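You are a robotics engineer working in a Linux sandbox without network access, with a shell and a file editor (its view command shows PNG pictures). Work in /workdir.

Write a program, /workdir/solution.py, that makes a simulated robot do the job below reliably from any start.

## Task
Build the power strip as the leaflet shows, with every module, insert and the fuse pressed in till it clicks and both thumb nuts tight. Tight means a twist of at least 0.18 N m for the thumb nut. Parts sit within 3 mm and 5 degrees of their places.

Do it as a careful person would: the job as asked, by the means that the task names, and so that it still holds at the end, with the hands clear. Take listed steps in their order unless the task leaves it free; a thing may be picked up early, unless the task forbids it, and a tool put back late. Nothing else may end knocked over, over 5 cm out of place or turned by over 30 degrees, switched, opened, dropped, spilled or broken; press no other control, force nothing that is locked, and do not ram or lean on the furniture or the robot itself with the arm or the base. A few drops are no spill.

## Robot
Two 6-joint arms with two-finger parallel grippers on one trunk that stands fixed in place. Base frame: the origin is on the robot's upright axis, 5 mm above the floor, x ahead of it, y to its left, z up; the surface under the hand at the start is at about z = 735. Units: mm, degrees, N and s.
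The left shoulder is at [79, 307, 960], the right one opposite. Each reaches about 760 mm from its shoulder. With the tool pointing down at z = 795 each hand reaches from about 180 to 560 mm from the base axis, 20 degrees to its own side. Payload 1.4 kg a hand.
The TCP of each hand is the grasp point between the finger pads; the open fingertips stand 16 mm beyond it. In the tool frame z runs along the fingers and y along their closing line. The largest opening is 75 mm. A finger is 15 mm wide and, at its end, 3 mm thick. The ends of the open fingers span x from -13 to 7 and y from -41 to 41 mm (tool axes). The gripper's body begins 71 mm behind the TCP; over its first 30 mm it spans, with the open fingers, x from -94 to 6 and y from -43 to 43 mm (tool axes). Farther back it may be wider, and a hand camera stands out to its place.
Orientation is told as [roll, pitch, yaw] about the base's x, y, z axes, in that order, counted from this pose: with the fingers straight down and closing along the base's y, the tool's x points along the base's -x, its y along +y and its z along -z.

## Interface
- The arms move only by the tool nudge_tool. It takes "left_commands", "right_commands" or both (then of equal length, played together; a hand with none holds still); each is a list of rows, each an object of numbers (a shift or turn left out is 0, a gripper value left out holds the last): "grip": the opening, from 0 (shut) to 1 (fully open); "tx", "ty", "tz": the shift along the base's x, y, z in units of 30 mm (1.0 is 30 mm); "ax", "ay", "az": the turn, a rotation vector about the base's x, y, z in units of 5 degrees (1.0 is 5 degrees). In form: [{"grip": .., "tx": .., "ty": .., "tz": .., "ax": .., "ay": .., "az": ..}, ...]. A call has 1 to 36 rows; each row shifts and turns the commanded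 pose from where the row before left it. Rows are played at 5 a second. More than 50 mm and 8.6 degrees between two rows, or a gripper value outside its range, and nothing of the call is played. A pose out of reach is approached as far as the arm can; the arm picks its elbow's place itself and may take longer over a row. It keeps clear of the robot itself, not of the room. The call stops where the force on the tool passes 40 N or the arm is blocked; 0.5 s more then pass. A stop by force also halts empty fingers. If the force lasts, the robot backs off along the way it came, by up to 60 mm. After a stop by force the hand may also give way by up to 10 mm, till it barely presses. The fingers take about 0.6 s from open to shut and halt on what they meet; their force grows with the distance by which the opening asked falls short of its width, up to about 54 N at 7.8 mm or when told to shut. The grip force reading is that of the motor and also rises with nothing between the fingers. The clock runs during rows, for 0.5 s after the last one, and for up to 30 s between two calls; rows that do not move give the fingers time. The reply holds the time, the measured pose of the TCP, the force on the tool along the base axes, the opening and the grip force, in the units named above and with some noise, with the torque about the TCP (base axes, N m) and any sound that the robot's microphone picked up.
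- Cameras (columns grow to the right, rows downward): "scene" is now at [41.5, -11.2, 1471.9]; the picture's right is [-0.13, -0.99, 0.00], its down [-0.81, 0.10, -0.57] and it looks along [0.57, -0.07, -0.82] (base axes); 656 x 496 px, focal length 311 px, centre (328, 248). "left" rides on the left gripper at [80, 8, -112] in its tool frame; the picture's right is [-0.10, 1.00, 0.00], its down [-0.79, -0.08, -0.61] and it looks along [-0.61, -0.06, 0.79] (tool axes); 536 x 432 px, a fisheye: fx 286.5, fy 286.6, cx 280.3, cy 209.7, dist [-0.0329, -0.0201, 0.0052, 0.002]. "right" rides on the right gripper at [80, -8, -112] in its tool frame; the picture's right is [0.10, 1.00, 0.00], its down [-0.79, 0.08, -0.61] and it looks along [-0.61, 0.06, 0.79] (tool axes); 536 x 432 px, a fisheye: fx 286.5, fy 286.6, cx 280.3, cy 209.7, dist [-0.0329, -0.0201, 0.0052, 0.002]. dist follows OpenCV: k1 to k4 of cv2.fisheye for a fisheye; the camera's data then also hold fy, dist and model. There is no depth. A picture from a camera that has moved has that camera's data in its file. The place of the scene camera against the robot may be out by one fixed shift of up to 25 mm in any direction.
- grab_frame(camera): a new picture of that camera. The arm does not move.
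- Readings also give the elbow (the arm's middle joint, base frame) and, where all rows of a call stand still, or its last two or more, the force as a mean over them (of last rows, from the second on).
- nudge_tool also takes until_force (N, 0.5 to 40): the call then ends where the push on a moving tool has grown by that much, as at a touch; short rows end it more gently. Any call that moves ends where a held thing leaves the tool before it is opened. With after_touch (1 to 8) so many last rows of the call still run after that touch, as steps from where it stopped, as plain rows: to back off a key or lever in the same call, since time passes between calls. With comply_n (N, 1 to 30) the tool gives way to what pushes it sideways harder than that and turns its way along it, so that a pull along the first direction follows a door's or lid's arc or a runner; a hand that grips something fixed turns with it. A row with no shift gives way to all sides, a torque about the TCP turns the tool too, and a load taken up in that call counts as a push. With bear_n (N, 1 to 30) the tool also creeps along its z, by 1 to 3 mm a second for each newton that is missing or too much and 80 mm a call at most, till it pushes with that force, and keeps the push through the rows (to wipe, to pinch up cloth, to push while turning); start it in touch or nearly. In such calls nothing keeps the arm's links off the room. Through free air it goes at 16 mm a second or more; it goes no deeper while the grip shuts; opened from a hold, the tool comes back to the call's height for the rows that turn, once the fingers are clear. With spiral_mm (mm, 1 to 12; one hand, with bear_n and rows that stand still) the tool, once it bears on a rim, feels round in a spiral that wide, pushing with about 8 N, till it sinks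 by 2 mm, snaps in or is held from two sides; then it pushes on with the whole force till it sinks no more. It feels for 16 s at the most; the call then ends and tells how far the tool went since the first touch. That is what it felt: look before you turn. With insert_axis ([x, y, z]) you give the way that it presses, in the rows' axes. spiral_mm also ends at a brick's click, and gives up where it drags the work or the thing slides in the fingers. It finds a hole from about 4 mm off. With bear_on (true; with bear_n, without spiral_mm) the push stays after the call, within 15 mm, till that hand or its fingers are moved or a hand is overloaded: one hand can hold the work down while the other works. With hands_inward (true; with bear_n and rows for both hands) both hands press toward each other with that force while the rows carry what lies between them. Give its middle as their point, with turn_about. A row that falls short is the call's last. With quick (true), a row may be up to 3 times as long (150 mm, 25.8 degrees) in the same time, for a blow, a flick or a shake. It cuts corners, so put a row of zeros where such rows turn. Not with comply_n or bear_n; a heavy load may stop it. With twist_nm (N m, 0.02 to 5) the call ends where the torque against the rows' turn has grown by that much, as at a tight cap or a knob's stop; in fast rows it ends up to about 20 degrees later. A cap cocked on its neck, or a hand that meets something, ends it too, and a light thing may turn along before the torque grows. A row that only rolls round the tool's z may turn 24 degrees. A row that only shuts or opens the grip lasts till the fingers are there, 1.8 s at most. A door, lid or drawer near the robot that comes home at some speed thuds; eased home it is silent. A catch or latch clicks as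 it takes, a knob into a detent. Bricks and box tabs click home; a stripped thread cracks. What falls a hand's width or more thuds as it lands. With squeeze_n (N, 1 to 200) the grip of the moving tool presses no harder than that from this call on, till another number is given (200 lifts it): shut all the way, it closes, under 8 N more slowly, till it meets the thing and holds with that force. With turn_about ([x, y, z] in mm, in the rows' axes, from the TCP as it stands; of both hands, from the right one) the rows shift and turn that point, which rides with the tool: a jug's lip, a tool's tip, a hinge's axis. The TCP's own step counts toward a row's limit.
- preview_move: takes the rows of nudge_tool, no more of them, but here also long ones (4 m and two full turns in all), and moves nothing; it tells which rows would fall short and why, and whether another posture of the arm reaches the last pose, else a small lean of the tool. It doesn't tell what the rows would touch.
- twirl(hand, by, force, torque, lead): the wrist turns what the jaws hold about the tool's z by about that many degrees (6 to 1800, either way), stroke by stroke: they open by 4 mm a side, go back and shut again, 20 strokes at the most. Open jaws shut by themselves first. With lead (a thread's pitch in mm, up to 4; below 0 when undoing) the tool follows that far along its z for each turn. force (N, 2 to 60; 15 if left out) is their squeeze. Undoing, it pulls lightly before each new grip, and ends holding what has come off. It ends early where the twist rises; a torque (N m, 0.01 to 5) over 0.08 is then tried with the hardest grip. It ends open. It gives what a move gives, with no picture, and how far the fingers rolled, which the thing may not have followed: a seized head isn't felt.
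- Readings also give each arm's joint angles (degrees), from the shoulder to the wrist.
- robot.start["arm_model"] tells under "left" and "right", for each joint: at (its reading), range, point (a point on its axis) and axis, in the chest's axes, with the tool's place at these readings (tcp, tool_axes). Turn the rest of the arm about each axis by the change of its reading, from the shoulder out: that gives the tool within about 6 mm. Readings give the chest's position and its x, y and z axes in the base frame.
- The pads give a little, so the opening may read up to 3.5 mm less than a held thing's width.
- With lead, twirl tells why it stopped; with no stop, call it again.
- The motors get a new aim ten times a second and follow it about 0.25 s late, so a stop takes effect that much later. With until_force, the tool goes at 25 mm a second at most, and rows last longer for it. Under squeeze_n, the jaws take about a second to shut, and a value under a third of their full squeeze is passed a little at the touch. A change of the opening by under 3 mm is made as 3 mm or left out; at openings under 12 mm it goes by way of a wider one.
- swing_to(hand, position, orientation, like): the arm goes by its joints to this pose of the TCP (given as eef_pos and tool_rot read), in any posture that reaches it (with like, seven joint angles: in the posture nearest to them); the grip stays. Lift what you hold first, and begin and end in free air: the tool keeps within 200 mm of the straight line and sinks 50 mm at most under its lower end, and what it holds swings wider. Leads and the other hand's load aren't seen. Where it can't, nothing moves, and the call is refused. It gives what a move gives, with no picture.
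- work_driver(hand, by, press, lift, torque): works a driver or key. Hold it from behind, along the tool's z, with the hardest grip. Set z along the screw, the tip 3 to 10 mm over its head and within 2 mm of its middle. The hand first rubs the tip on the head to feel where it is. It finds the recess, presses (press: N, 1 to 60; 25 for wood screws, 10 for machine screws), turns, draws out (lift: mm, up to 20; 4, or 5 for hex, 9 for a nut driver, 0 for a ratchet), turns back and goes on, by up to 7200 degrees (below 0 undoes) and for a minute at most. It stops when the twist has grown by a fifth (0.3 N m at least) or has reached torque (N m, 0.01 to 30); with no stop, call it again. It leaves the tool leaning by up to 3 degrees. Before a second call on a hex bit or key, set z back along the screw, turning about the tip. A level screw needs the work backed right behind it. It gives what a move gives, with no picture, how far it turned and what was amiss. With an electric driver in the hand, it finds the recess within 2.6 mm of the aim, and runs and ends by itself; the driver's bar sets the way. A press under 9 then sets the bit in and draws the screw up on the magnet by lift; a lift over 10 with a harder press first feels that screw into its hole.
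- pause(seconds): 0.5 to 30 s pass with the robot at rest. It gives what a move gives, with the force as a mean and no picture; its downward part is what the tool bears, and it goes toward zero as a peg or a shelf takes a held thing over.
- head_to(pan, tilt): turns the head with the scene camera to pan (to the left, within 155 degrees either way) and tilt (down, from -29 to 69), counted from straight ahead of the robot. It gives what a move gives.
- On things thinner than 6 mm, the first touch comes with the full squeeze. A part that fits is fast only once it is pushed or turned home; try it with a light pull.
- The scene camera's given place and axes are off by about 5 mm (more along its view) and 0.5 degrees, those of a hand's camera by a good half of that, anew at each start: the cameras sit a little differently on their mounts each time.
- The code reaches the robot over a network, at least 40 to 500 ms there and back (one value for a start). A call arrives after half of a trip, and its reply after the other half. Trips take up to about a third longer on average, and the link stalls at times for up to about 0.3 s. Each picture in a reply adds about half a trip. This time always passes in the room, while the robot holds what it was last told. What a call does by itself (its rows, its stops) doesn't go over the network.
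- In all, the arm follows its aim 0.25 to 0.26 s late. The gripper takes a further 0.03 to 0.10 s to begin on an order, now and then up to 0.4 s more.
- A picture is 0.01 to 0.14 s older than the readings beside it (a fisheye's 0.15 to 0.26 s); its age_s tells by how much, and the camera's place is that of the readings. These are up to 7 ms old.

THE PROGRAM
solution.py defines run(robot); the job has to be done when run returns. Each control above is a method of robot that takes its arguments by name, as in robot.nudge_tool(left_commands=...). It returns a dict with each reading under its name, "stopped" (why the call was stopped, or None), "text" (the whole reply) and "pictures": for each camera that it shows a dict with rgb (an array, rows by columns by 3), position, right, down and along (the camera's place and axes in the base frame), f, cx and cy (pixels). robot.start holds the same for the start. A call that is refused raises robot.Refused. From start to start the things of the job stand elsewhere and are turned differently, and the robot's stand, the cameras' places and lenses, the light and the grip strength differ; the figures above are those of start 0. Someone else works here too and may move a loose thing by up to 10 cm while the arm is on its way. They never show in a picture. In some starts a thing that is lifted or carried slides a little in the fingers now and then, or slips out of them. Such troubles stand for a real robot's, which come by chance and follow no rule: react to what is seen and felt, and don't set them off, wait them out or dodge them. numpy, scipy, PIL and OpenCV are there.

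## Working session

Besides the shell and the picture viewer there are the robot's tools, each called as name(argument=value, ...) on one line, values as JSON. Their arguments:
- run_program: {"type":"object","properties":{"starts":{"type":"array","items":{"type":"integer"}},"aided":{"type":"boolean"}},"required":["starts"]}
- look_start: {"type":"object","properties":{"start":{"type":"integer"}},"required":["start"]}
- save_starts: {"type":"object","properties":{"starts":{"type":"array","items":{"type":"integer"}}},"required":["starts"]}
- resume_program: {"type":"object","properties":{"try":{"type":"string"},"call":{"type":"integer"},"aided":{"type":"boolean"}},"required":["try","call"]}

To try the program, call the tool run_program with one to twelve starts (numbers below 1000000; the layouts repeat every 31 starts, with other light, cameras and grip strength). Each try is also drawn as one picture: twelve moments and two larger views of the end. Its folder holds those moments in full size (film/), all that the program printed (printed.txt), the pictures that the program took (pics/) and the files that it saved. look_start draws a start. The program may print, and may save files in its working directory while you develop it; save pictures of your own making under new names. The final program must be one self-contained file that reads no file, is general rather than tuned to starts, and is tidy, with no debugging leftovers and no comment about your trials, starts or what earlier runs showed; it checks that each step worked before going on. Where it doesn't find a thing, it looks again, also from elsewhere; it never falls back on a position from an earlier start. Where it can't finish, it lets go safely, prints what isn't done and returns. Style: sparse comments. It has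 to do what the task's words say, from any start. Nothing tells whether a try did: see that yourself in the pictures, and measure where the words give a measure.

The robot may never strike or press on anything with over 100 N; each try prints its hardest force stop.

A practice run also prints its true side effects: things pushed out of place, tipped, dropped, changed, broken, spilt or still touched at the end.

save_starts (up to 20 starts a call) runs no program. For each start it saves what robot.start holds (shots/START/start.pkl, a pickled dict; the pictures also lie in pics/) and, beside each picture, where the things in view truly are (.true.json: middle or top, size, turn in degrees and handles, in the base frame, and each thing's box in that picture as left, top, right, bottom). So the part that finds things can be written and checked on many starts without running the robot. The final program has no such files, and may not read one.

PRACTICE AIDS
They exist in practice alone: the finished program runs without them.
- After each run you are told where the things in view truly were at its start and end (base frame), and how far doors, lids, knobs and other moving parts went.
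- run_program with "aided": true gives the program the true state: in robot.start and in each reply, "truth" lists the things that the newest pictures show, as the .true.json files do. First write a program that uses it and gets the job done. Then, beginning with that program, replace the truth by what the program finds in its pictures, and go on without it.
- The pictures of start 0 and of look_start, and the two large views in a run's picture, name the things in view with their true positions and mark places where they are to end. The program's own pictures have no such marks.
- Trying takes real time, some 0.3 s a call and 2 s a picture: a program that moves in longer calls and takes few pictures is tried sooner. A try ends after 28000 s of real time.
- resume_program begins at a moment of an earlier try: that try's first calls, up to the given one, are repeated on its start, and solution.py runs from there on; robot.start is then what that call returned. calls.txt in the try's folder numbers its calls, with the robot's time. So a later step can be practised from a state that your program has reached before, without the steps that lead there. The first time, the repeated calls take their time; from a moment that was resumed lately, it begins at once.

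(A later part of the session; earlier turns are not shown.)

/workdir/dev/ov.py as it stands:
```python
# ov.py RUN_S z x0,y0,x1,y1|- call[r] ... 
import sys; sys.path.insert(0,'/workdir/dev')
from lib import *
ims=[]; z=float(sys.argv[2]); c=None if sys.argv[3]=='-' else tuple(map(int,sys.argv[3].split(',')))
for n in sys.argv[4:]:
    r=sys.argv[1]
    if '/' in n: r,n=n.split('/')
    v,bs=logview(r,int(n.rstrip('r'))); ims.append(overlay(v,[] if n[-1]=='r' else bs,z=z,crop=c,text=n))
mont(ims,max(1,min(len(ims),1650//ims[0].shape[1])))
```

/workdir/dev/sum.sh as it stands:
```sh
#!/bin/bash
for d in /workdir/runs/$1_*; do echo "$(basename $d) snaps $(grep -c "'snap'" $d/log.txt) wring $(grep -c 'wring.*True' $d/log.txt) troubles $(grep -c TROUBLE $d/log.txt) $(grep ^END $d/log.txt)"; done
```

run_program(starts=[234,235,236,237,238,239,240,241,242,243,244,245])

```text
start 234: the program ran to its end; ended at 2241 s after 895 calls; force stops 0; side effects: none; picture: runs/071_start234/film.png
truly, at the start (base frame, mm): module channel middle [527.0, 267.0, 778.0], turned -74.0 degrees; end block middle [413.0, 562.0, 765.0], turned -108.0 degrees; end block middle [420.0, -83.0, 765.0], turned -13.0 degrees; strip cover middle [421.0, 278.0, 760.0], turned 104.0 degrees; fuse module middle [770.0, -111.0, 768.0], turned 16.0 degrees; mains module middle [400.0, 658.0, 768.0], turned -165.0 degrees; mains module middle [495.0, -214.0, 768.0], turned -63.0 degrees; mains module middle [683.0, 25.0, 768.0], turned 25.0 degrees; charger module middle [258.0, 597.0, 768.0], turned 145.0 degrees; data module middle [604.0, 373.0, 768.0], turned -87.0 degrees; data insert middle [475.0, 502.0, 757.0], turned -10.0 degrees; data insert middle [554.0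, 510.0, 757.0], turned 6.0 degrees; fuse carrier middle [425.0, 17.0, 758.0], turned -85.0 degrees; thumb nut middle [287.0, 379.0, 757.0], turned -171.0 degrees; thumb nut middle [351.0, 298.0, 757.0], turned -133.0 degrees; visiting cards middle [543.0, -303.0, 759.0], turned 20.0 degrees
truly, at the end (base frame, mm): module channel middle [527.0, 267.0, 778.0], turned -74.0 degrees; end block middle [573.0, 103.0, 771.0], turned -74.0 degrees; strip cover middle [526.0, 267.0, 781.0], turned 106.0 degrees; fuse module middle [493.0, 388.0, 774.0], turned -74.0 degrees; mains module middle [506.0, 339.0, 774.0], turned 106.0 degrees; mains module middle [520.0, 291.0, 774.0], turned 105.0 degrees; mains module middle [534.0, 242.0, 774.0], turned -74.0 degrees; charger module middle [547.0, 194.0, 774.0], turned -74.0 degrees; data module middle [561.0, 145.0, 774.0], turned -74.0 degrees; data insert middle [558.0, 157.0, 792.0], turned -75.0 degrees; data insert middle [564.0, 134.0, 792.0], turned 106.0 degrees; fuse carrier middle [493.0, 388.0, 789.0], turned -85.0 degrees; thumb nut middle [481.0, 430.0, 800.0], turned -25.0 degrees; thumb nut middle [573.0, 103.0, 800.0], turned -78.0 degrees; visiting cards middle [543.0, -303.0, 759.0], turned 20.0 degrees; welcome box left lid wing middle [579.0, -517.0, 751.0], turned to 0.0 degrees (shut 90.0, open 0.0)
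truly, parts that move: welcome box left lid wing turns from 90 (shut) to 0 (open) degrees: 0 at the start, 0 to 0 on the way, 0 at the end

start 235: the program ran to its end; ended at 2344 s after 867 calls; force stops 0; side effects: none; picture: runs/071_start235/film.png
truly, at the start (base frame, mm): module channel middle [482.0, 112.0, 764.0], turned -98.0 degrees; end block middle [583.0, 232.0, 752.0], turned -165.0 degrees; end block middle [255.0, 93.0, 752.0], turned -48.0 degrees; strip cover middle [344.0, 152.0, 747.0], turned -101.0 degrees; fuse module middle [364.0, -358.0, 755.0], turned 172.0 degrees; mains module middle [494.0, 380.0, 755.0], turned 174.0 degrees; mains module middle [641.0, -245.0, 755.0], turned -2.0 degrees; mains module middle [484.0, -173.0, 755.0], turned -81.0 degrees; charger module middle [607.0, 397.0, 755.0], turned 4.0 degrees; data module middle [285.0, 465.0, 755.0], turned 160.0 degrees; data insert middle [385.0, 361.0, 744.0], turned -51.0 degrees; data insert middle [390.0, 514.0, 744.0], turned -8.0 degrees; fuse carrier middle [577.0, -196.0, 745.0], turned -25.0 degrees; thumb nut middle [449.0, 329.0, 744.0], turned 158.0 degrees; thumb nut middle [304.0, -115.0, 744.0], turned -92.0 degrees; paper clips middle [393.0, -467.0, 758.0], turned -18.0 degrees
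truly, at the end (base frame, mm): module channel middle [481.0, 112.0, 764.0], turned -98.0 degrees; end block middle [458.0, -42.0, 757.0], turned 82.0 degrees; strip cover middle [481.0, 113.0, 767.0], turned -98.0 degrees; fuse module middle [498.0, 227.0, 760.0], turned 82.0 degrees; mains module middle [491.0, 181.0, 760.0], turned 81.0 degrees; mains module middle [484.0, 135.0, 760.0], turned 82.0 degrees; mains module middle [478.0, 89.0, 760.0], turned -99.0 degrees; charger module middle [471.0, 43.0, 760.0], turned -99.0 degrees; data module middle [464.0, -2.0, 760.0], turned -99.0 degrees; data insert middle [466.0, 8.0, 776.0], turned 81.0 degrees; data insert middle [463.0, -13.0, 777.0], turned -99.0 degrees; fuse carrier middle [498.0, 227.0, 774.0], turned 70.0 degrees; thumb nut middle [504.0, 267.0, 784.0], turned 57.0 degrees; thumb nut middle [458.0, -42.0, 784.0], turned -136.0 degrees; visiting cards middle [260.0, -445.0, 747.0], turned -2.0 degrees; paper clips middle [393.0, -467.0, 758.0], turned -18.0 degrees

start 236: the program ran to its end; ended at 2722 s after 915 calls; force stops 0; side effects: none; picture: runs/071_start236/film.png
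truly, at the start (base frame, mm): module channel middle [501.0, 73.0, 768.0], turned -84.0 degrees; end block middle [437.0, 388.0, 755.0], turned -64.0 degrees; end block middle [350.0, -150.0, 755.0], turned 110.0 degrees; strip cover middle [386.0, 138.0, 750.0], turned 92.0 degrees; fuse module middle [309.0, -53.0, 758.0], turned 131.0 degrees; mains module middle [507.0, 398.0, 758.0], turned 0.0 degrees; mains module middle [447.0, -393.0, 758.0], turned 104.0 degrees; mains module middle [593.0, -248.0, 758.0], turned -58.0 degrees; charger module middle [556.0, 245.0, 758.0], turned -85.0 degrees; data module middle [481.0, 482.0, 758.0], turned 63.0 degrees; data insert middle [343.0, 422.0, 747.0], turned 137.0 degrees; data insert middle [281.0, 132.0, 747.0], turned -77.0 degrees; fuse carrier middle [510.0, -175.0, 748.0], turned -78.0 degrees; thumb nut middle [279.0, 285.0, 748.0], turned 89.0 degrees; thumb nut middle [588.0, -37.0, 748.0], turned 178.0 degrees; fuse block middle [398.0, -299.0, 750.0], turned -84.0 degrees
truly, at the end (base frame, mm): module channel middle [501.0, 73.0, 768.0], turned -85.0 degrees; end block middle [516.0, -92.0, 761.0], turned 95.0 degrees; strip cover middle [501.0, 72.0, 771.0], turned 95.0 degrees; fuse module middle [490.0, 194.0, 764.0], turned 95.0 degrees; mains module middle [494.0, 146.0, 764.0], turned -85.0 degrees; mains module middle [499.0, 97.0, 765.0], turned -85.0 degrees; mains module middle [503.0, 48.0, 765.0], turned 95.0 degrees; charger module middle [508.0, 0.0, 764.0], turned -85.0 degrees; data module middle [512.0, -49.0, 765.0], turned -85.0 degrees; data insert middle [511.0, -37.0, 781.0], turned -85.0 degrees; data insert middle [513.0, -60.0, 782.0], turned -86.0 degrees; fuse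 carrier middle [490.0, 194.0, 779.0], turned -141.0 degrees; thumb nut middle [486.0, 237.0, 789.0], turned 174.0 degrees; thumb nut middle [516.0, -91.0, 789.0], turned 27.0 degrees; visiting cards middle [424.0, -498.0, 750.0], turned 12.0 degrees; fuse block middle [398.0, -299.0, 750.0], turned -84.0 degrees
end block: the end block isn't where it should be
end block: the right arm stopped short: stopped in row 3 (right hand): the held thing left the tool; the commanded pose is now the measured one

start 237: the program ran to its end; ended at 2642 s after 1117 calls; force stops 0; side effects: none; picture: runs/071_start237/film.png
truly, at the start (base frame, mm): module channel middle [495.0, -53.0, 759.0], turned 82.0 degrees; end block middle [684.0, 296.0, 747.0], turned 70.0 degrees; end block middle [285.0, -138.0, 747.0], turned 150.0 degrees; strip cover middle [395.0, 18.0, 742.0], turned -102.0 degrees; fuse module middle [405.0, -496.0, 750.0], turned -54.0 degrees; mains module middle [552.0, 387.0, 750.0], turned 93.0 degrees; mains module middle [675.0, -390.0, 750.0], turned -81.0 degrees; mains module middle [394.0, -296.0, 750.0], turned -123.0 degrees; charger module middle [561.0, 219.0, 750.0], turned -176.0 degrees; data module middle [344.0, 161.0, 750.0], turned -39.0 degrees; data insert middle [496.0, 193.0, 740.0], turned -6.0 degrees; data insert middle [465.0, 356.0, 740.0], turned -6.0 degrees; fuse carrier middle [252.0, -288.0, 740.0], turned 104.0 degrees; thumb nut middle [362.0, -184.0, 740.0], turned -46.0 degrees; thumb nut middle [337.0, 30.0, 740.0], turned 66.0 degrees; fuse block middle [316.0, -375.0, 753.0], turned -102.0 degrees
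truly, at the end (base frame, mm): module channel middle [494.0, -53.0, 759.0], turned 82.0 degrees; end block middle [515.0, 100.0, 752.0], turned -98.0 degrees; end block middle [473.0, -206.0, 752.0], turned 82.0 degrees; strip cover middle [494.0, -54.0, 762.0], turned -98.0 degrees; fuse module middle [478.0, -166.0, 755.0], turned 82.0 degrees; mains module middle [497.0, -30.0, 755.0], turned -98.0 degrees; mains module middle [491.0, -76.0, 755.0], turned 82.0 degrees; mains module middle [484.0, -121.0, 755.0], turned -98.0 degrees; charger module middle [503.0, 15.0, 756.0], turned 82.0 degrees; data module middle [509.0, 60.0, 755.0], turned 82.0 degrees; data insert middle [508.0, 50.0, 771.0], turned 82.0 degrees; data insert middle [511.0, 71.0, 771.0], turned 82.0 degrees; fuse carrier middle [478.0, -166.0, 769.0], turned 108.0 degrees; thumb nut middle [515.0, 100.0, 779.0], turned -157.0 degrees; thumb nut middle [473.0, -206.0, 779.0], turned -70.0 degrees; visiting cards middle [279.0, -572.0, 743.0], turned -6.0 degrees
truly, parts that move: welcome box lid flap turns from 90 (shut) to 0 (open) degrees: 0 at the start, 0 to 0 on the way, 0 at the end
blue insert: the blue insert doesn't find its way in
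cover: the channel isn't where it should be
nut: the fingers don't get round the nut

start 238: the program ran to its end; ended at 2157 s after 862 calls; force stops 0; side effects: none; picture: runs/071_start238/film.png
truly, at the start (base frame, mm): module channel middle [489.0, 98.0, 762.0], turned 95.0 degrees; end block middle [291.0, 515.0, 750.0], turned 69.0 degrees; end block middle [320.0, -188.0, 750.0], turned -139.0 degrees; strip cover middle [367.0, 61.0, 746.0], turned -82.0 degrees; fuse module middle [504.0, -184.0, 753.0], turned -2.0 degrees; mains module middle [265.0, 355.0, 753.0], turned -78.0 degrees; mains module middle [315.0, -54.0, 753.0], turned 115.0 degrees; mains module middle [441.0, -322.0, 753.0], turned 176.0 degrees; charger module middle [301.0, 286.0, 753.0], turned 175.0 degrees; data module middle [412.0, 339.0, 753.0], turned 144.0 degrees; data insert middle [357.0, 415.0, 743.0], turned -99.0 degrees; data insert middle [519.0, 526.0, 743.0], turned 164.0 degrees; fuse carrier middle [520.0, -267.0, 744.0], turned 23.0 degrees; thumb nut middle [480.0, 342.0, 743.0], turned 11.0 degrees; thumb nut middle [387.0, -178.0, 743.0], turned 179.0 degrees; fuse block middle [356.0, -262.0, 745.0], turned -81.0 degrees
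truly, at the end (base frame, mm): module channel middle [488.0, 98.0, 762.0], turned 95.0 degrees; end block middle [474.0, 253.0, 756.0], turned 95.0 degrees; end block middle [502.0, -58.0, 756.0], turned 95.0 degrees; strip cover middle [488.0, 97.0, 765.0], turned -85.0 degrees; fuse module middle [499.0, -17.0, 759.0], turned 96.0 degrees; mains module middle [494.0, 29.0, 759.0], turned 96.0 degrees; mains module middle [490.0, 75.0, 759.0], turned 95.0 degrees; mains module middle [486.0, 121.0, 759.0], turned -85.0 degrees; charger module middle [482.0, 167.0, 760.0], turned -85.0 degrees; data module middle [477.0, 213.0, 759.0], turned 95.0 degrees; data insert middle [478.0, 203.0, 775.0], turned 95.0 degrees; data insert middle [476.0, 224.0, 775.0], turned 95.0 degrees; fuse carrier middle [499.0, -17.0, 773.0], turned -96.0 degrees; thumb nut middle [474.0, 254.0, 783.0], turned 154.0 degrees; thumb nut middle [502.0, -58.0, 783.0], turned 32.0 degrees; visiting cards middle [391.0, -459.0, 746.0], turned -165.0 degrees

start 239: the program ran to its end; ended at 2567 s after 947 calls; force stops 0; side effects: none; picture: runs/071_start239/film.png
truly, at the start (base frame, mm): module channel middle [482.0, 122.0, 777.0], turned -92.0 degrees; end block middle [272.0, 253.0, 763.0], turned -129.0 degrees; end block middle [320.0, -156.0, 763.0], turned 38.0 degrees; strip cover middle [352.0, 116.0, 758.0], turned -94.0 degrees; fuse module middle [580.0, -142.0, 766.0], turned -176.0 degrees; mains module middle [337.0, 555.0, 766.0], turned 97.0 degrees; mains module middle [446.0, -197.0, 766.0], turned 156.0 degrees; mains module middle [617.0, -262.0, 766.0], turned -145.0 degrees; charger module middle [570.0, 494.0, 766.0], turned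 -131.0 degrees; data module middle [414.0, 399.0, 766.0], turned 77.0 degrees; data insert middle [287.0, 394.0, 755.0], turned -75.0 degrees; data insert middle [414.0, 265.0, 755.0], turned 89.0 degrees; fuse carrier middle [563.0, -67.0, 756.0], turned -39.0 degrees; thumb nut middle [347.0, 373.0, 755.0], turned 119.0 degrees; thumb nut middle [454.0, -116.0, 755.0], turned 52.0 degrees; visiting cards middle [332.0, -434.0, 757.0], turned 4.0 degrees
truly, at the end (base frame, mm): module channel middle [480.0, 122.0, 777.0], turned -91.0 degrees; end block middle [476.0, -50.0, 770.0], turned 89.0 degrees; strip cover middle [480.0, 122.0, 780.0], turned -91.0 degrees; fuse module middle [483.0, 250.0, 773.0], turned 89.0 degrees; mains module middle [482.0, 199.0, 773.0], turned -91.0 degrees; mains module middle [481.0, 147.0, 773.0], turned 88.0 degrees; mains module middle [479.0, 96.0, 773.0], turned -91.0 degrees; charger module middle [478.0, 45.0, 773.0], turned 89.0 degrees; data module middle [477.0, -6.0, 773.0], turned -91.0 degrees; data insert middle [477.0, 6.0, 791.0], turned 88.0 degrees; data insert middle [477.0, -17.0, 791.0], turned -92.0 degrees; fuse carrier middle [483.0, 250.0, 788.0], turned 78.0 degrees; thumb nut middle [484.0, 294.0, 799.0], turned -34.0 degrees; thumb nut middle [476.0, -50.0, 799.0], turned -87.0 degrees; visiting cards middle [332.0, -434.0, 757.0], turned 4.0 degrees; welcome box lid flap middle [414.0, -559.0, 749.0], turned to 0.0 degrees (shut 90.0, open 0.0)
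truly, parts that move: welcome box lid flap turns from 90 (shut) to 0 (open) degrees: 0 at the start, 0 to 0 on the way, 0 at the end

start 240: the program ran to its end; ended at 2571 s after 913 calls; force stops 0; side effects: none; picture: runs/071_start240/film.png
truly, at the start (base frame, mm): module channel middle [542.0, -154.0, 768.0], turned -101.0 degrees; end block middle [704.0, 269.0, 756.0], turned 62.0 degrees; end block middle [411.0, -563.0, 756.0], turned 157.0 degrees; strip cover middle [437.0, -13.0, 751.0], turned 73.0 degrees; fuse module middle [609.0, -328.0, 759.0], turned 56.0 degrees; mains module middle [588.0, 176.0, 759.0], turned -171.0 degrees; mains module middle [478.0, -459.0, 759.0], turned 35.0 degrees; mains module middle [680.0, -420.0, 759.0], turned 86.0 degrees; charger module middle [408.0, 225.0, 759.0], turned -137.0 degrees; data module middle [479.0, 341.0, 759.0], turned -15.0 degrees; data insert middle [366.0, 94.0, 748.0], turned 77.0 degrees; data insert middle [582.0, 71.0, 748.0], turned -177.0 degrees; fuse carrier middle [339.0, -279.0, 749.0], turned -78.0 degrees; thumb nut middle [509.0, 255.0, 748.0], turned -137.0 degrees; thumb nut middle [346.0, 9.0, 748.0], turned -75.0 degrees; fuse block middle [352.0, -454.0, 751.0], turned -100.0 degrees
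truly, at the end (base frame, mm): module channel middle [536.0, -153.0, 768.0], turned -100.0 degrees; end block middle [508.0, -311.0, 762.0], turned -100.0 degrees; strip cover middle [536.0, -153.0, 771.0], turned 80.0 degrees; fuse module middle [556.0, -35.0, 765.0], turned 80.0 degrees; mains module middle [532.0, -176.0, 765.0], turned -100.0 degrees; mains module middle [540.0, -129.0, 765.0], turned 80.0 degrees; mains module middle [548.0, -82.0, 765.0], turned -100.0 degrees; charger module middle [524.0, -223.0, 765.0], turned 80.0 degrees; data module middle [515.0, -270.0, 765.0], turned -101.0 degrees; data insert middle [517.0, -260.0, 781.0], turned -101.0 degrees; data insert middle [513.0, -281.0, 781.0], turned -101.0 degrees; fuse carrier middle [556.0, -35.0, 779.0], turned 129.0 degrees; thumb nut middle [508.0, -312.0, 789.0], turned -85.0 degrees; thumb nut middle [563.0, 6.0, 789.0], turned -102.0 degrees; fuse block middle [352.0, -454.0, 751.0], turned -100.0 degrees; visiting cards middle [323.0, -652.0, 752.0], turned -4.0 degrees
data module: the data module isn't where it should be

start 241: the program ran to its end; ended at 3001 s after 1030 calls; force stops 0; side effects: none; picture: runs/071_start241/film.png
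truly, at the start (base frame, mm): module channel middle [575.0, -37.0, 767.0], turned -96.0 degrees; end block middle [624.0, 311.0, 754.0], turned 79.0 degrees; end block middle [780.0, -224.0, 754.0], turned -73.0 degrees; strip cover middle [458.0, -43.0, 750.0], turned -94.0 degrees; fuse module middle [579.0, -313.0, 757.0], turned 51.0 degrees; mains module middle [445.0, 406.0, 757.0], turned -41.0 degrees; mains module middle [497.0, -426.0, 757.0], turned 37.0 degrees; mains module middle [392.0, -459.0, 757.0], turned -35.0 degrees; charger module middle [393.0, 201.0, 757.0], turned 51.0 degrees; data module middle [585.0, 225.0, 757.0], turned -163.0 degrees; data insert middle [661.0, 413.0, 747.0], turned 37.0 degrees; data insert middle [515.0, 197.0, 747.0], turned -125.0 degrees; fuse carrier middle [364.0, -94.0, 747.0], turned 120.0 degrees; thumb nut middle [362.0, 123.0, 747.0], turned -68.0 degrees; thumb nut middle [403.0, -290.0, 747.0], turned 106.0 degrees; fuse block middle [408.0, -359.0, 749.0], turned -93.0 degrees
truly, at the end (base frame, mm): module channel middle [562.0, -34.0, 767.0], turned -91.0 degrees; end block middle [560.0, -200.0, 760.0], turned 89.0 degrees; strip cover middle [562.0, -35.0, 770.0], turned -91.0 degrees; fuse module middle [564.0, 88.0, 763.0], turned 89.0 degrees; mains module middle [563.0, 39.0, 763.0], turned -91.0 degrees; mains module middle [563.0, -10.0, 764.0], turned 89.0 degrees; mains module middle [562.0, -59.0, 764.0], turned -91.0 degrees; charger module middle [561.0, -108.0, 764.0], turned 89.0 degrees; data module middle [561.0, -156.0, 763.0], turned -91.0 degrees; data insert middle [561.0, -145.0, 780.0], turned -92.0 degrees; data insert middle [561.0, -168.0, 780.0], turned -91.0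 degrees; fuse carrier middle [564.0, 88.0, 778.0], turned -124.0 degrees; thumb nut middle [565.0, 130.0, 788.0], turned 161.0 degrees; thumb nut middle [560.0, -199.0, 788.0], turned -145.0 degrees; visiting cards middle [402.0, -559.0, 749.0], turned 3.0 degrees; fuse block middle [408.0, -359.0, 749.0], turned -93.0 degrees
end block: the left arm stopped short: stopped in row 3 (left hand): the held thing left the tool; the commanded pose is now the measured one

start 242: the program ran to its end; ended at 1700 s after 643 calls; force stops 0; side effects: none; picture: runs/071_start242/film.png
truly, at the start (base frame, mm): module channel middle [425.0, -28.0, 759.0], turned -90.0 degrees; end block middle [519.0, 354.0, 747.0], turned -167.0 degrees; end block middle [360.0, -440.0, 747.0], turned -178.0 degrees; strip cover middle [321.0, -117.0, 742.0], turned -87.0 degrees; fuse module middle [509.0, -350.0, 750.0], turned 14.0 degrees; mains module middle [208.0, 291.0, 750.0], turned -103.0 degrees; mains module middle [697.0, -295.0, 750.0], turned 158.0 degrees; mains module middle [427.0, -369.0, 750.0], turned -31.0 degrees; charger module middle [430.0, 409.0, 750.0], turned -4.0 degrees; data module middle [287.0, 397.0, 750.0], turned 68.0 degrees; data insert middle [386.0, 254.0, 740.0], turned 93.0 degrees; data insert middle [353.0, 186.0, 740.0], turned 18.0 degrees; fuse carrier middle [260.0, -328.0, 740.0], turned 37.0 degrees; thumb nut middle [202.0, 46.0, 740.0], turned -34.0 degrees; thumb nut middle [248.0, -113.0, 740.0], turned 20.0 degrees; fuse block middle [337.0, -357.0, 742.0], turned -84.0 degrees
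truly, at the end (base frame, mm): module channel middle [425.0, -29.0, 759.0], turned -91.0 degrees; end block middle [423.0, -189.0, 753.0], turned 89.0 degrees; strip cover middle [426.0, -28.0, 763.0], turned -91.0 degrees; fuse module middle [428.0, 90.0, 756.0], turned 89.0 degrees; mains module middle [425.0, -52.0, 756.0], turned -91.0 degrees; mains module middle [426.0, -5.0, 757.0], turned -92.0 degrees; mains module middle [427.0, 42.0, 756.0], turned 89.0 degrees; charger module middle [424.0, -100.0, 756.0], turned -91.0 degrees; data module middle [423.0, -147.0, 756.0], turned -91.0 degrees; data insert middle [424.0, -136.0, 773.0], turned -91.0 degrees; data insert middle [423.0, -158.0, 773.0], turned -92.0 degrees; fuse carrier middle [428.0, 90.0, 770.0], turned -151.0 degrees; thumb nut middle [423.0, -189.0, 780.0], turned 68.0 degrees; thumb nut middle [428.0, 131.0, 780.0], turned -171.0 degrees; visiting cards middle [363.0, -555.0, 742.0], turned 12.0 degrees; fuse block middle [337.0, -357.0, 742.0], turned -84.0 degrees

start 243: the program ran to its end; ended at 1928 s after 590 calls; force stops 0; side effects: none; picture: runs/071_start243/film.png
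truly, at the start (base frame, mm): module channel middle [383.0, 286.0, 763.0], turned -75.0 degrees; end block middle [216.0, 578.0, 750.0], turned 37.0 degrees; end block middle [272.0, -33.0, 750.0], turned -99.0 degrees; strip cover middle [282.0, 248.0, 746.0], turned -70.0 degrees; fuse module middle [219.0, 125.0, 754.0], turned 119.0 degrees; mains module middle [412.0, 514.0, 754.0], turned -79.0 degrees; mains module middle [389.0, 1.0, 754.0], turned -19.0 degrees; mains module middle [509.0, 183.0, 754.0], turned 112.0 degrees; charger module middle [578.0, 621.0, 754.0], turned 124.0 degrees; data module middle [310.0, 570.0, 754.0], turned -68.0 degrees; data insert middle [186.0, 257.0, 743.0], turned 50.0 degrees; data insert middle [198.0, 656.0, 743.0], turned -166.0 degrees; fuse carrier middle [479.0, -84.0, 743.0], turned 4.0 degrees; thumb nut middle [253.0, 57.0, 743.0], turned -62.0 degrees; thumb nut middle [457.0, 327.0, 743.0], turned 163.0 degrees; fuse block middle [362.0, -123.0, 745.0], turned -75.0 degrees
truly, at the end (base frame, mm): module channel middle [378.0, 301.0, 763.0], turned -72.0 degrees; end block middle [216.0, 578.0, 750.0], turned 37.0 degrees; end block middle [272.0, -33.0, 750.0], turned -99.0 degrees; strip cover middle [291.0, 182.0, 746.0], turned -71.0 degrees; fuse module middle [340.0, 416.0, 760.0], turned -72.0 degrees; mains module middle [355.0, 370.0, 760.0], turned 108.0 degrees; mains module middle [370.0, 324.0, 760.0], turned -72.0 degrees; mains module middle [385.0, 278.0, 760.0], turned 108.0 degrees; charger module middle [578.0, 621.0, 754.0], turned 124.0 degrees; data module middle [310.0, 570.0, 754.0], turned -68.0 degrees; data insert middle [186.0, 257.0, 743.0], turned 50.0 degrees; data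 insert middle [198.0, 656.0, 743.0], turned -166.0 degrees; fuse carrier middle [479.0, -84.0, 743.0], turned 4.0 degrees; thumb nut middle [253.0, 57.0, 743.0], turned -62.0 degrees; thumb nut middle [457.0, 327.0, 743.0], turned 163.0 degrees; welcome box left lid wing middle [458.0, -529.0, 737.0], turned to 0.0 degrees (shut 90.0, open 0.0)
truly, parts that move: welcome box left lid wing turns from 90 (shut) to 0 (open) degrees: 0 at the start, 0 to 0 on the way, 0 at the end; welcome box lid flap turns from 90 (shut) to 0 (open) degrees: 0 at the start, 0 to 0 on the way, 0 at the end
fuse module: the left arm stopped short: stopped in row 7 (left hand): the held thing left the tool; the commanded pose is now the measured one
fuse module: something is in the way of the fuse module
fuse module: the left arm stopped short: stopped in row 6 (left hand): the held thing left the tool; the commanded pose is now the measured one
fuse module: the left arm stopped short: stopped in row 11 (left hand): the held thing left the tool; the commanded pose is now the measured one
charger: the charger isn't where it should be
charger: the charger isn't to be found
charger: the fingers missed the charger
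charger: the charger lies otherwise than planned
charger: the fingers missed the charger
charger: the fingers missed the charger
charger: the fingers missed the charger

start 244: the program ran to its end; ended at 1935 s after 758 calls; force stops 0; side effects: none; picture: runs/071_start244/film.png
truly, at the start (base frame, mm): module channel middle [445.0, 143.0, 768.0], turned 82.0 degrees; end block middle [285.0, 434.0, 754.0], turned -106.0 degrees; end block middle [214.0, 27.0, 754.0], turned 29.0 degrees; strip cover middle [294.0, 193.0, 750.0], turned -92.0 degrees; fuse module middle [260.0, -56.0, 758.0], turned 132.0 degrees; mains module middle [674.0, 325.0, 758.0], turned -86.0 degrees; mains module middle [265.0, -275.0, 758.0], turned 98.0 degrees; mains module middle [433.0, -111.0, 758.0], turned 149.0 degrees; charger module middle [513.0, 564.0, 758.0], turned -128.0 degrees; data module middle [484.0, 420.0, 758.0], turned 3.0 degrees; data insert middle [288.0, 513.0, 746.0], turned -52.0 degrees; data insert middle [412.0, 452.0, 746.0], turned 118.0 degrees; fuse carrier middle [541.0, -106.0, 747.0], turned -11.0 degrees; thumb nut middle [256.0, -142.0, 747.0], turned 100.0 degrees; thumb nut middle [545.0, 132.0, 747.0], turned -46.0 degrees; fuse block middle [299.0, -204.0, 762.0], turned -92.0 degrees
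truly, at the end (base frame, mm): module channel middle [444.0, 143.0, 768.0], turned 83.0 degrees; end block middle [422.0, -26.0, 761.0], turned 82.0 degrees; end block middle [466.0, 312.0, 761.0], turned 82.0 degrees; strip cover middle [444.0, 144.0, 771.0], turned -97.0 degrees; fuse module middle [428.0, 18.0, 764.0], turned 82.0 degrees; mains module middle [447.0, 168.0, 764.0], turned -97.0 degrees; mains module middle [441.0, 118.0, 764.0], turned -97.0 degrees; mains module middle [434.0, 68.0, 764.0], turned -97.0 degrees; charger module middle [454.0, 218.0, 764.0], turned -97.0 degrees; data module middle [460.0, 268.0, 764.0], turned 83.0 degrees; data insert middle [459.0, 257.0, 782.0], turned 84.0 degrees; data insert middle [462.0, 280.0, 782.0], turned 83.0 degrees; fuse carrier middle [428.0, 18.0, 779.0], turned 154.0 degrees; thumb nut middle [422.0, -26.0, 790.0], turned -146.0 degrees; thumb nut middle [466.0, 312.0, 790.0], turned 78.0 degrees; visiting cards middle [295.0, -404.0, 749.0], turned 4.0 degrees

start 245: the program ran to its end; ended at 2040 s after 802 calls; force stops 0; side effects: none; picture: runs/071_start245/film.png
truly, at the start (base frame, mm): module channel middle [482.0, -48.0, 768.0], turned -96.0 degrees; end block middle [509.0, 220.0, 756.0], turned 97.0 degrees; end block middle [589.0, -407.0, 756.0], turned 41.0 degrees; strip cover middle [372.0, -90.0, 751.0], turned -97.0 degrees; fuse module middle [510.0, -573.0, 759.0], turned -119.0 degrees; mains module middle [334.0, 213.0, 759.0], turned -19.0 degrees; mains module middle [465.0, -355.0, 759.0], turned 34.0 degrees; mains module middle [325.0, -320.0, 759.0], turned 147.0 degrees; charger module middle [669.0, 216.0, 759.0], turned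 46.0 degrees; data module middle [398.0, 276.0, 759.0], turned 66.0 degrees; data insert middle [582.0, 243.0, 749.0], turned -69.0 degrees; data insert middle [421.0, 172.0, 749.0], turned -179.0 degrees; fuse carrier middle [417.0, -274.0, 749.0], turned -97.0 degrees; thumb nut middle [603.0, 37.0, 749.0], turned -153.0 degrees; thumb nut middle [394.0, -332.0, 749.0], turned 176.0 degrees; fuse block middle [318.0, -411.0, 751.0], turned -99.0 degrees
truly, at the end (base frame, mm): module channel middle [473.0, -49.0, 768.0], turned -95.0 degrees; end block middle [460.0, -205.0, 762.0], turned 85.0 degrees; strip cover middle [473.0, -50.0, 771.0], turned -95.0 degrees; fuse module middle [482.0, 67.0, 765.0], turned -95.0 degrees; mains module middle [479.0, 20.0, 765.0], turned -95.0 degrees; mains module middle [475.0, -26.0, 765.0], turned 85.0 degrees; mains module middle [471.0, -72.0, 765.0], turned -95.0 degrees; charger module middle [467.0, -118.0, 765.0], turned 86.0 degrees; data module middle [463.0, -165.0, 765.0], turned -95.0 degrees; data insert middle [464.0, -154.0, 781.0], turned -95.0 degrees; data insert middle [462.0, -175.0, 781.0], turned -96.0 degrees; fuse carrier middle [482.0, 67.0, 778.0], turned -150.0 degrees; thumb nut middle [460.0, -205.0, 788.0], turned -139.0 degrees; thumb nut middle [486.0, 107.0, 788.0], turned -149.0 degrees; fuse block middle [318.0, -411.0, 751.0], turned -99.0 degrees; visiting cards middle [293.0, -609.0, 751.0], turned -3.0 degrees
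```

```bash
cd /workdir; export OMP_NUM_THREADS=1; dev/sum.sh 071; python dev/lg.py 071_243 | cut -c1-380 | grep -v "^File"
```

```text
071_start234 snaps 9 wring 3 troubles 0 END 895 3590s undone []
071_start235 snaps 9 wring 3 troubles 1 END 867 3517s undone []
071_start236 snaps 9 wring 3 troubles 6 END 915 3727s undone []
071_start237 snaps 9 wring 3 troubles 3 END 1117 3953s undone []
071_start238 snaps 9 wring 3 troubles 0 END 862 3453s undone []
071_start239 snaps 9 wring 3 troubles 0 END 947 3585s undone []
071_start240 snaps 9 wring 3 troubles 1 END 913 3748s undone []
071_start241 snaps 9 wring 3 troubles 1 END 1030 4558s undone []
071_start242 snaps 9 wring 3 troubles 0 END 643 2518s undone []
071_start243 snaps 4 wring 0 troubles 23 END 590 2907s undone [charger data module end block end block fuse blue insert yellow insert cover nut nut]
071_start244 snaps 9 wring 3 troubles 0 END 758 2967s undone []
071_start245 snaps 9 wring 3 troubles 0 END 802 3033s undone []
 @6 cha .81 192 [-2.7 .2 -3.7] @6 lea .85 200 [.9 -.6 -4.9] @8 cha .89 1099 [22.5 -18.1 -10.8] @11 cha .92 779 [3.1 5.7 1.5] @14 cha .95 952 [.4 -1.6 -2.7] @17 cha .98 551 [-4.1 .9 -.3] @31 cha .96 997 [18.1 -9.6 -.9] @37 cha .84 1173 [3.4 -4.4 1.1] @40 cha .95 732 [-.3 -2 -2.6] 53 seek cover 61 seek red 63 seek data 67 seek end block survey table 736 scale 1015 missing []
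== 73 survey 418s
73 take fuse left at [223 123 736] w 45.7 lean -12 -> -12 [356 401 743] final 5.6 s1[-.5 1.2 -.2] gap 45.1 [-1.5 -1.3 -.1] s2[-.3 0 -.4] 88L[0 -.1 11.1] F10[-.1 -.7 11.1] 92L[.1 -.2 11.2] F10[-1 -.5 11] 96L[.5 -.2 10.7] F10[.2 -1.1 10.7] 100L[.5 0 11] F10[1.9 -.4 10.9] 104L[.8 -.1 10.8] F10[-.3 -.8 10.6] 109L[-1.7 -.7 10.5] F10[-1.3 -1.4 11] s2[-.1 -.1 -.4] 117L[-.1 -.4 10.6] F
TROUBLE 140 the left arm stopped short: stopped in row 7 (left hand): the held thing left the tool 140 recover @150 fus .10 19 BAD s2[.4 -2.9 15.2]
TROUBLE 153 something is in the way of the fuse 153 recover
TROUBLE 157 the left arm stopped short: stopped in row 6 (left hand): the held thing left the tool 157 recover 164 seek fuse
169 take fuse left at [484 63.5 736] w 45.6 lean -6 -> -6 [356 401 742] final 9.3 s2[.1 0 .6]
TROUBLE 178 the left arm stopped short: stopped in row 11 (left hand): the held thing left the tool 178 recover 185 seek fuse
190 take fuse left at [442 70.4 736] w 45.6 lean 12 -> 12 [356 401 742] final 7 s1[-1.1 -.8 -.5] gap 45.1 [-1.3 -.9 0] s2[-.5 -.1 -.2] 205L[-.4 -.3 6.5] F13[-1.5 .5 3.1] F16[-.2 1.5 .5] *snap* F19[-1.1 2.5 -.6] 212 admit (0) 0
== 212 fuse 689s
212 take white left at [418 512 736] w 45.6 lean 0 -> 0 [368 354 742] final 5.4 s2[-.3 -.5 .1] gap 44.8 [.3 -.6 -.2] s2[0 -.2 -.6] 227L[0 -.5 11.3] F10[1.6 -.1 11.2] 231L[-.5 -.6 10.7] F10[-.6 -.2 10.1] 235L[.3 -.5 11.3] F10[-.3 .4 11.3] 239L[.8 -.5 11.2] F10[.5 -.5 11.2] 244L[-2 -1 9] F10[.2 -.5 8.1] 248L[2.3 -.1 17.2] F10[2.3 1.1 17.1] s1[.1 -.1 .2] @254 cha .96 573 [-4.2 1.2
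== 266 white 792s
266 take red left at [394 -1.2 736] w 45.6 lean 0 -> 0 [379 306 742] final 5.4 s2[-.6 -.4 .4] gap 44.8 [-.6 -.9 -.2] s2[-.7 -1.2 -.2] 281L[-.2 .4 5.2] F13[-.9 -.2 2.8] *snap* F16[-1 -.6 -1.1] 287 admit (0) 0
== 287 red 828s
287 take white left at [514 181 735] w 45.6 lean 0 -> 0 [392 259 742] final 6.2 s1[-.8 -.6 -.3] gap 44.8 [-.7 -1.2 .1] s2[-.9 -.4 .5] 301L[.4 0 7.1] F13[-1.5 -.2 3.9] *snap* F16[-.7 -.4 -.3] 307 admit (0) 0
== 307 white 863s
307 take charger right at [198 -71.2 735] w 47.7 lean -24 -> -24 [390 -30 735] stage 12.5 @311 cha .28 26 BAD @311 cha .28 26 BAD
TROUBLE 311 the charger isn't where it should be 311 recover 318 seek charger
TROUBLE 326 no hand can look at [765. 142. 751.]
TROUBLE 340 no hand can look at [765. 138. 750.]
TROUBLE 344 no hand can look at [762. 148. 750.]
TROUBLE 374 no hand can look at [660. 251. 750.]
TROUBLE 378 no hand can look at [660. 471. 750.]
TROUBLE 384 the charger isn't to be found 384 recover 391 seek charger
TROUBLE 393 no hand can look at [765. 145. 750.] @411 cha .64 32 BAD @411 cha .60 31 BAD
TROUBLE 411 the charger isn't where it should be @415 cha .50 35 BAD @415 cha .61 36 BAD
TROUBLE 415 the charger isn't where it should be @425 cha .45 46 BAD @427 cha .78 43 [2.5 -22.3 -5.7] @429 cha .51 46 BAD @429 cha .77 48 [-5.7 -11.6 -1.9] 429 fingertips (0) inf left 0 429 fingertips (0) .3 left 0 @432 cha .69 35 [-3.2 7.4 3.8] s1[-1.1 .4 0] 438 seek charger @440 cha .94 605 [1.8 -14.9 -9.4] @442 cha .92 1036 [3.9 -.8 -.5]
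TROUBLE 446 no hand can look at [765. 140. 750.] @476 cha .67 42 BAD @476 cha .53 32 BAD
TROUBLE 476 the charger isn't where it should be @494 cha .65 38 BAD @494 cha .74 28 [.1 2.2 -.2] @496 cha .68 38 [5.7 -4.1 -3.9] 496 fingertips (0) 1.3 left -8 496 fingertips (0) 0 left 0 @500 cha .68 25 BAD @500 cha .69 19 [2.5 -5.8 2] s2[0 .2 3.2] 507 seek charger @513 cha .74 36 [12.2 -28.1 -12.1] @515 cha .30 28 BAD @515 cha .70 26 @515 cha .72 26 @517 cha .52 35 BAD @517 
TROUBLE 517 the charger isn't where it should be
TROUBLE 521 no hand can look at [765. 148. 750.] @527 cha .66 44 BAD @527 cha .71 46 @527 cha .70 47
527 take charger right at [353 31.4 774] w 47.7 lean 2.2 -> 6 [380 0 771] stage 28.3 @530 cha .64 45 BAD @530 cha .67 46 [-1.7 -2.5 3.9] s3[.3 .2 2.2]
TROUBLE 535 the fingers missed the charger 535 recover
542 take charger left at [354 32.5 770] w 47.7 lean 16.8 -> 12 [400 20 771] stage 29.1 @545 cha .68 34 BAD @545 cha .72 40 [-5.6 -31.3 -23.6]
TROUBLE 545 the charger lies otherwise than planned 545 recover
552 take charger left at [339 65.1 764] w 47.7 lean 2.4 -> 6 [400 20 771] stage 31.8 @555 cha .88 413 [.6 3.2 -1.2] @555 cha .72 35 [.5 .6 .6] s1[-.4 .9 -.3]
TROUBLE 558 the fingers missed the charger 558 recover
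565 take charger left at [338 66.9 759] w 47.7 lean -11.9 -> -6 [380 0 771] stage 32.4 @567 cha .68 33 [-.8 2.5 0] s2[-.5 .1 -.2]
TROUBLE 571 the fingers missed the charger 571 recover
578 take charger right at [338 64.6 760] w 47.7 lean -12 -> -6 [400 20 771] stage 34.5 @580 cha .68 41 [-1.6 -.8 -1.4] s1[.1 -.6 -.3]
TROUBLE 583 the fingers missed the charger
Traceback (most recent call last):
== 583 end 2900s 583 recover END 590 2907s undone [charger data end block end block fuse blue insert yellow insert cover nut nut]
```

```bash
cd /workdir && export OMP_NUM_THREADS=1; grep " charger " runs/071_start243/ident.txt | awk '$3>0.7 || /charger module/' | cut -c1-130 | head -60; python dev/ov.py 71_243 1.25 - 53r 318r; python dev/lg.py 071_243 88 157 | cut -c1-1500
```

```text
 88L[0 -.1 11.1] F10[-.1 -.7 11.1] 92L[.1 -.2 11.2] F10[-1 -.5 11] 96L[.5 -.2 10.7] F10[.2 -1.1 10.7] 100L[.5 0 11] F10[1.9 -.4 10.9] 104L[.8 -.1 10.8] F10[-.3 -.8 10.6] 109L[-1.7 -.7 10.5] F10[-1.3 -1.4 11] s2[-.1 -.1 -.4] 117L[-.1 -.4 10.6] F12[-.5 -1 10.7] 121L[.5 -.1 10.6] F12[.9 -1.1 10.5] 126L[.7 -.6 10.5] F12[.7 -1.3 10.7] 131L[.6 -.7 10.5] F12[.3 -.5 10.3] 135L[.1 -.3 10.7] F12[-.6 -1.9 10.9]
TROUBLE 140 the left arm stopped short: stopped in row 7 (left hand): the held thing left the tool 140 recover @150 fus .10 19 BAD s2[.4 -2.9 15.2]
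TROUBLE 153 something is in the way of the fuse 153 recover
TROUBLE 157 the left arm stopped short: stopped in row 6 (left hand): the held thing left the tool 157 recover
```

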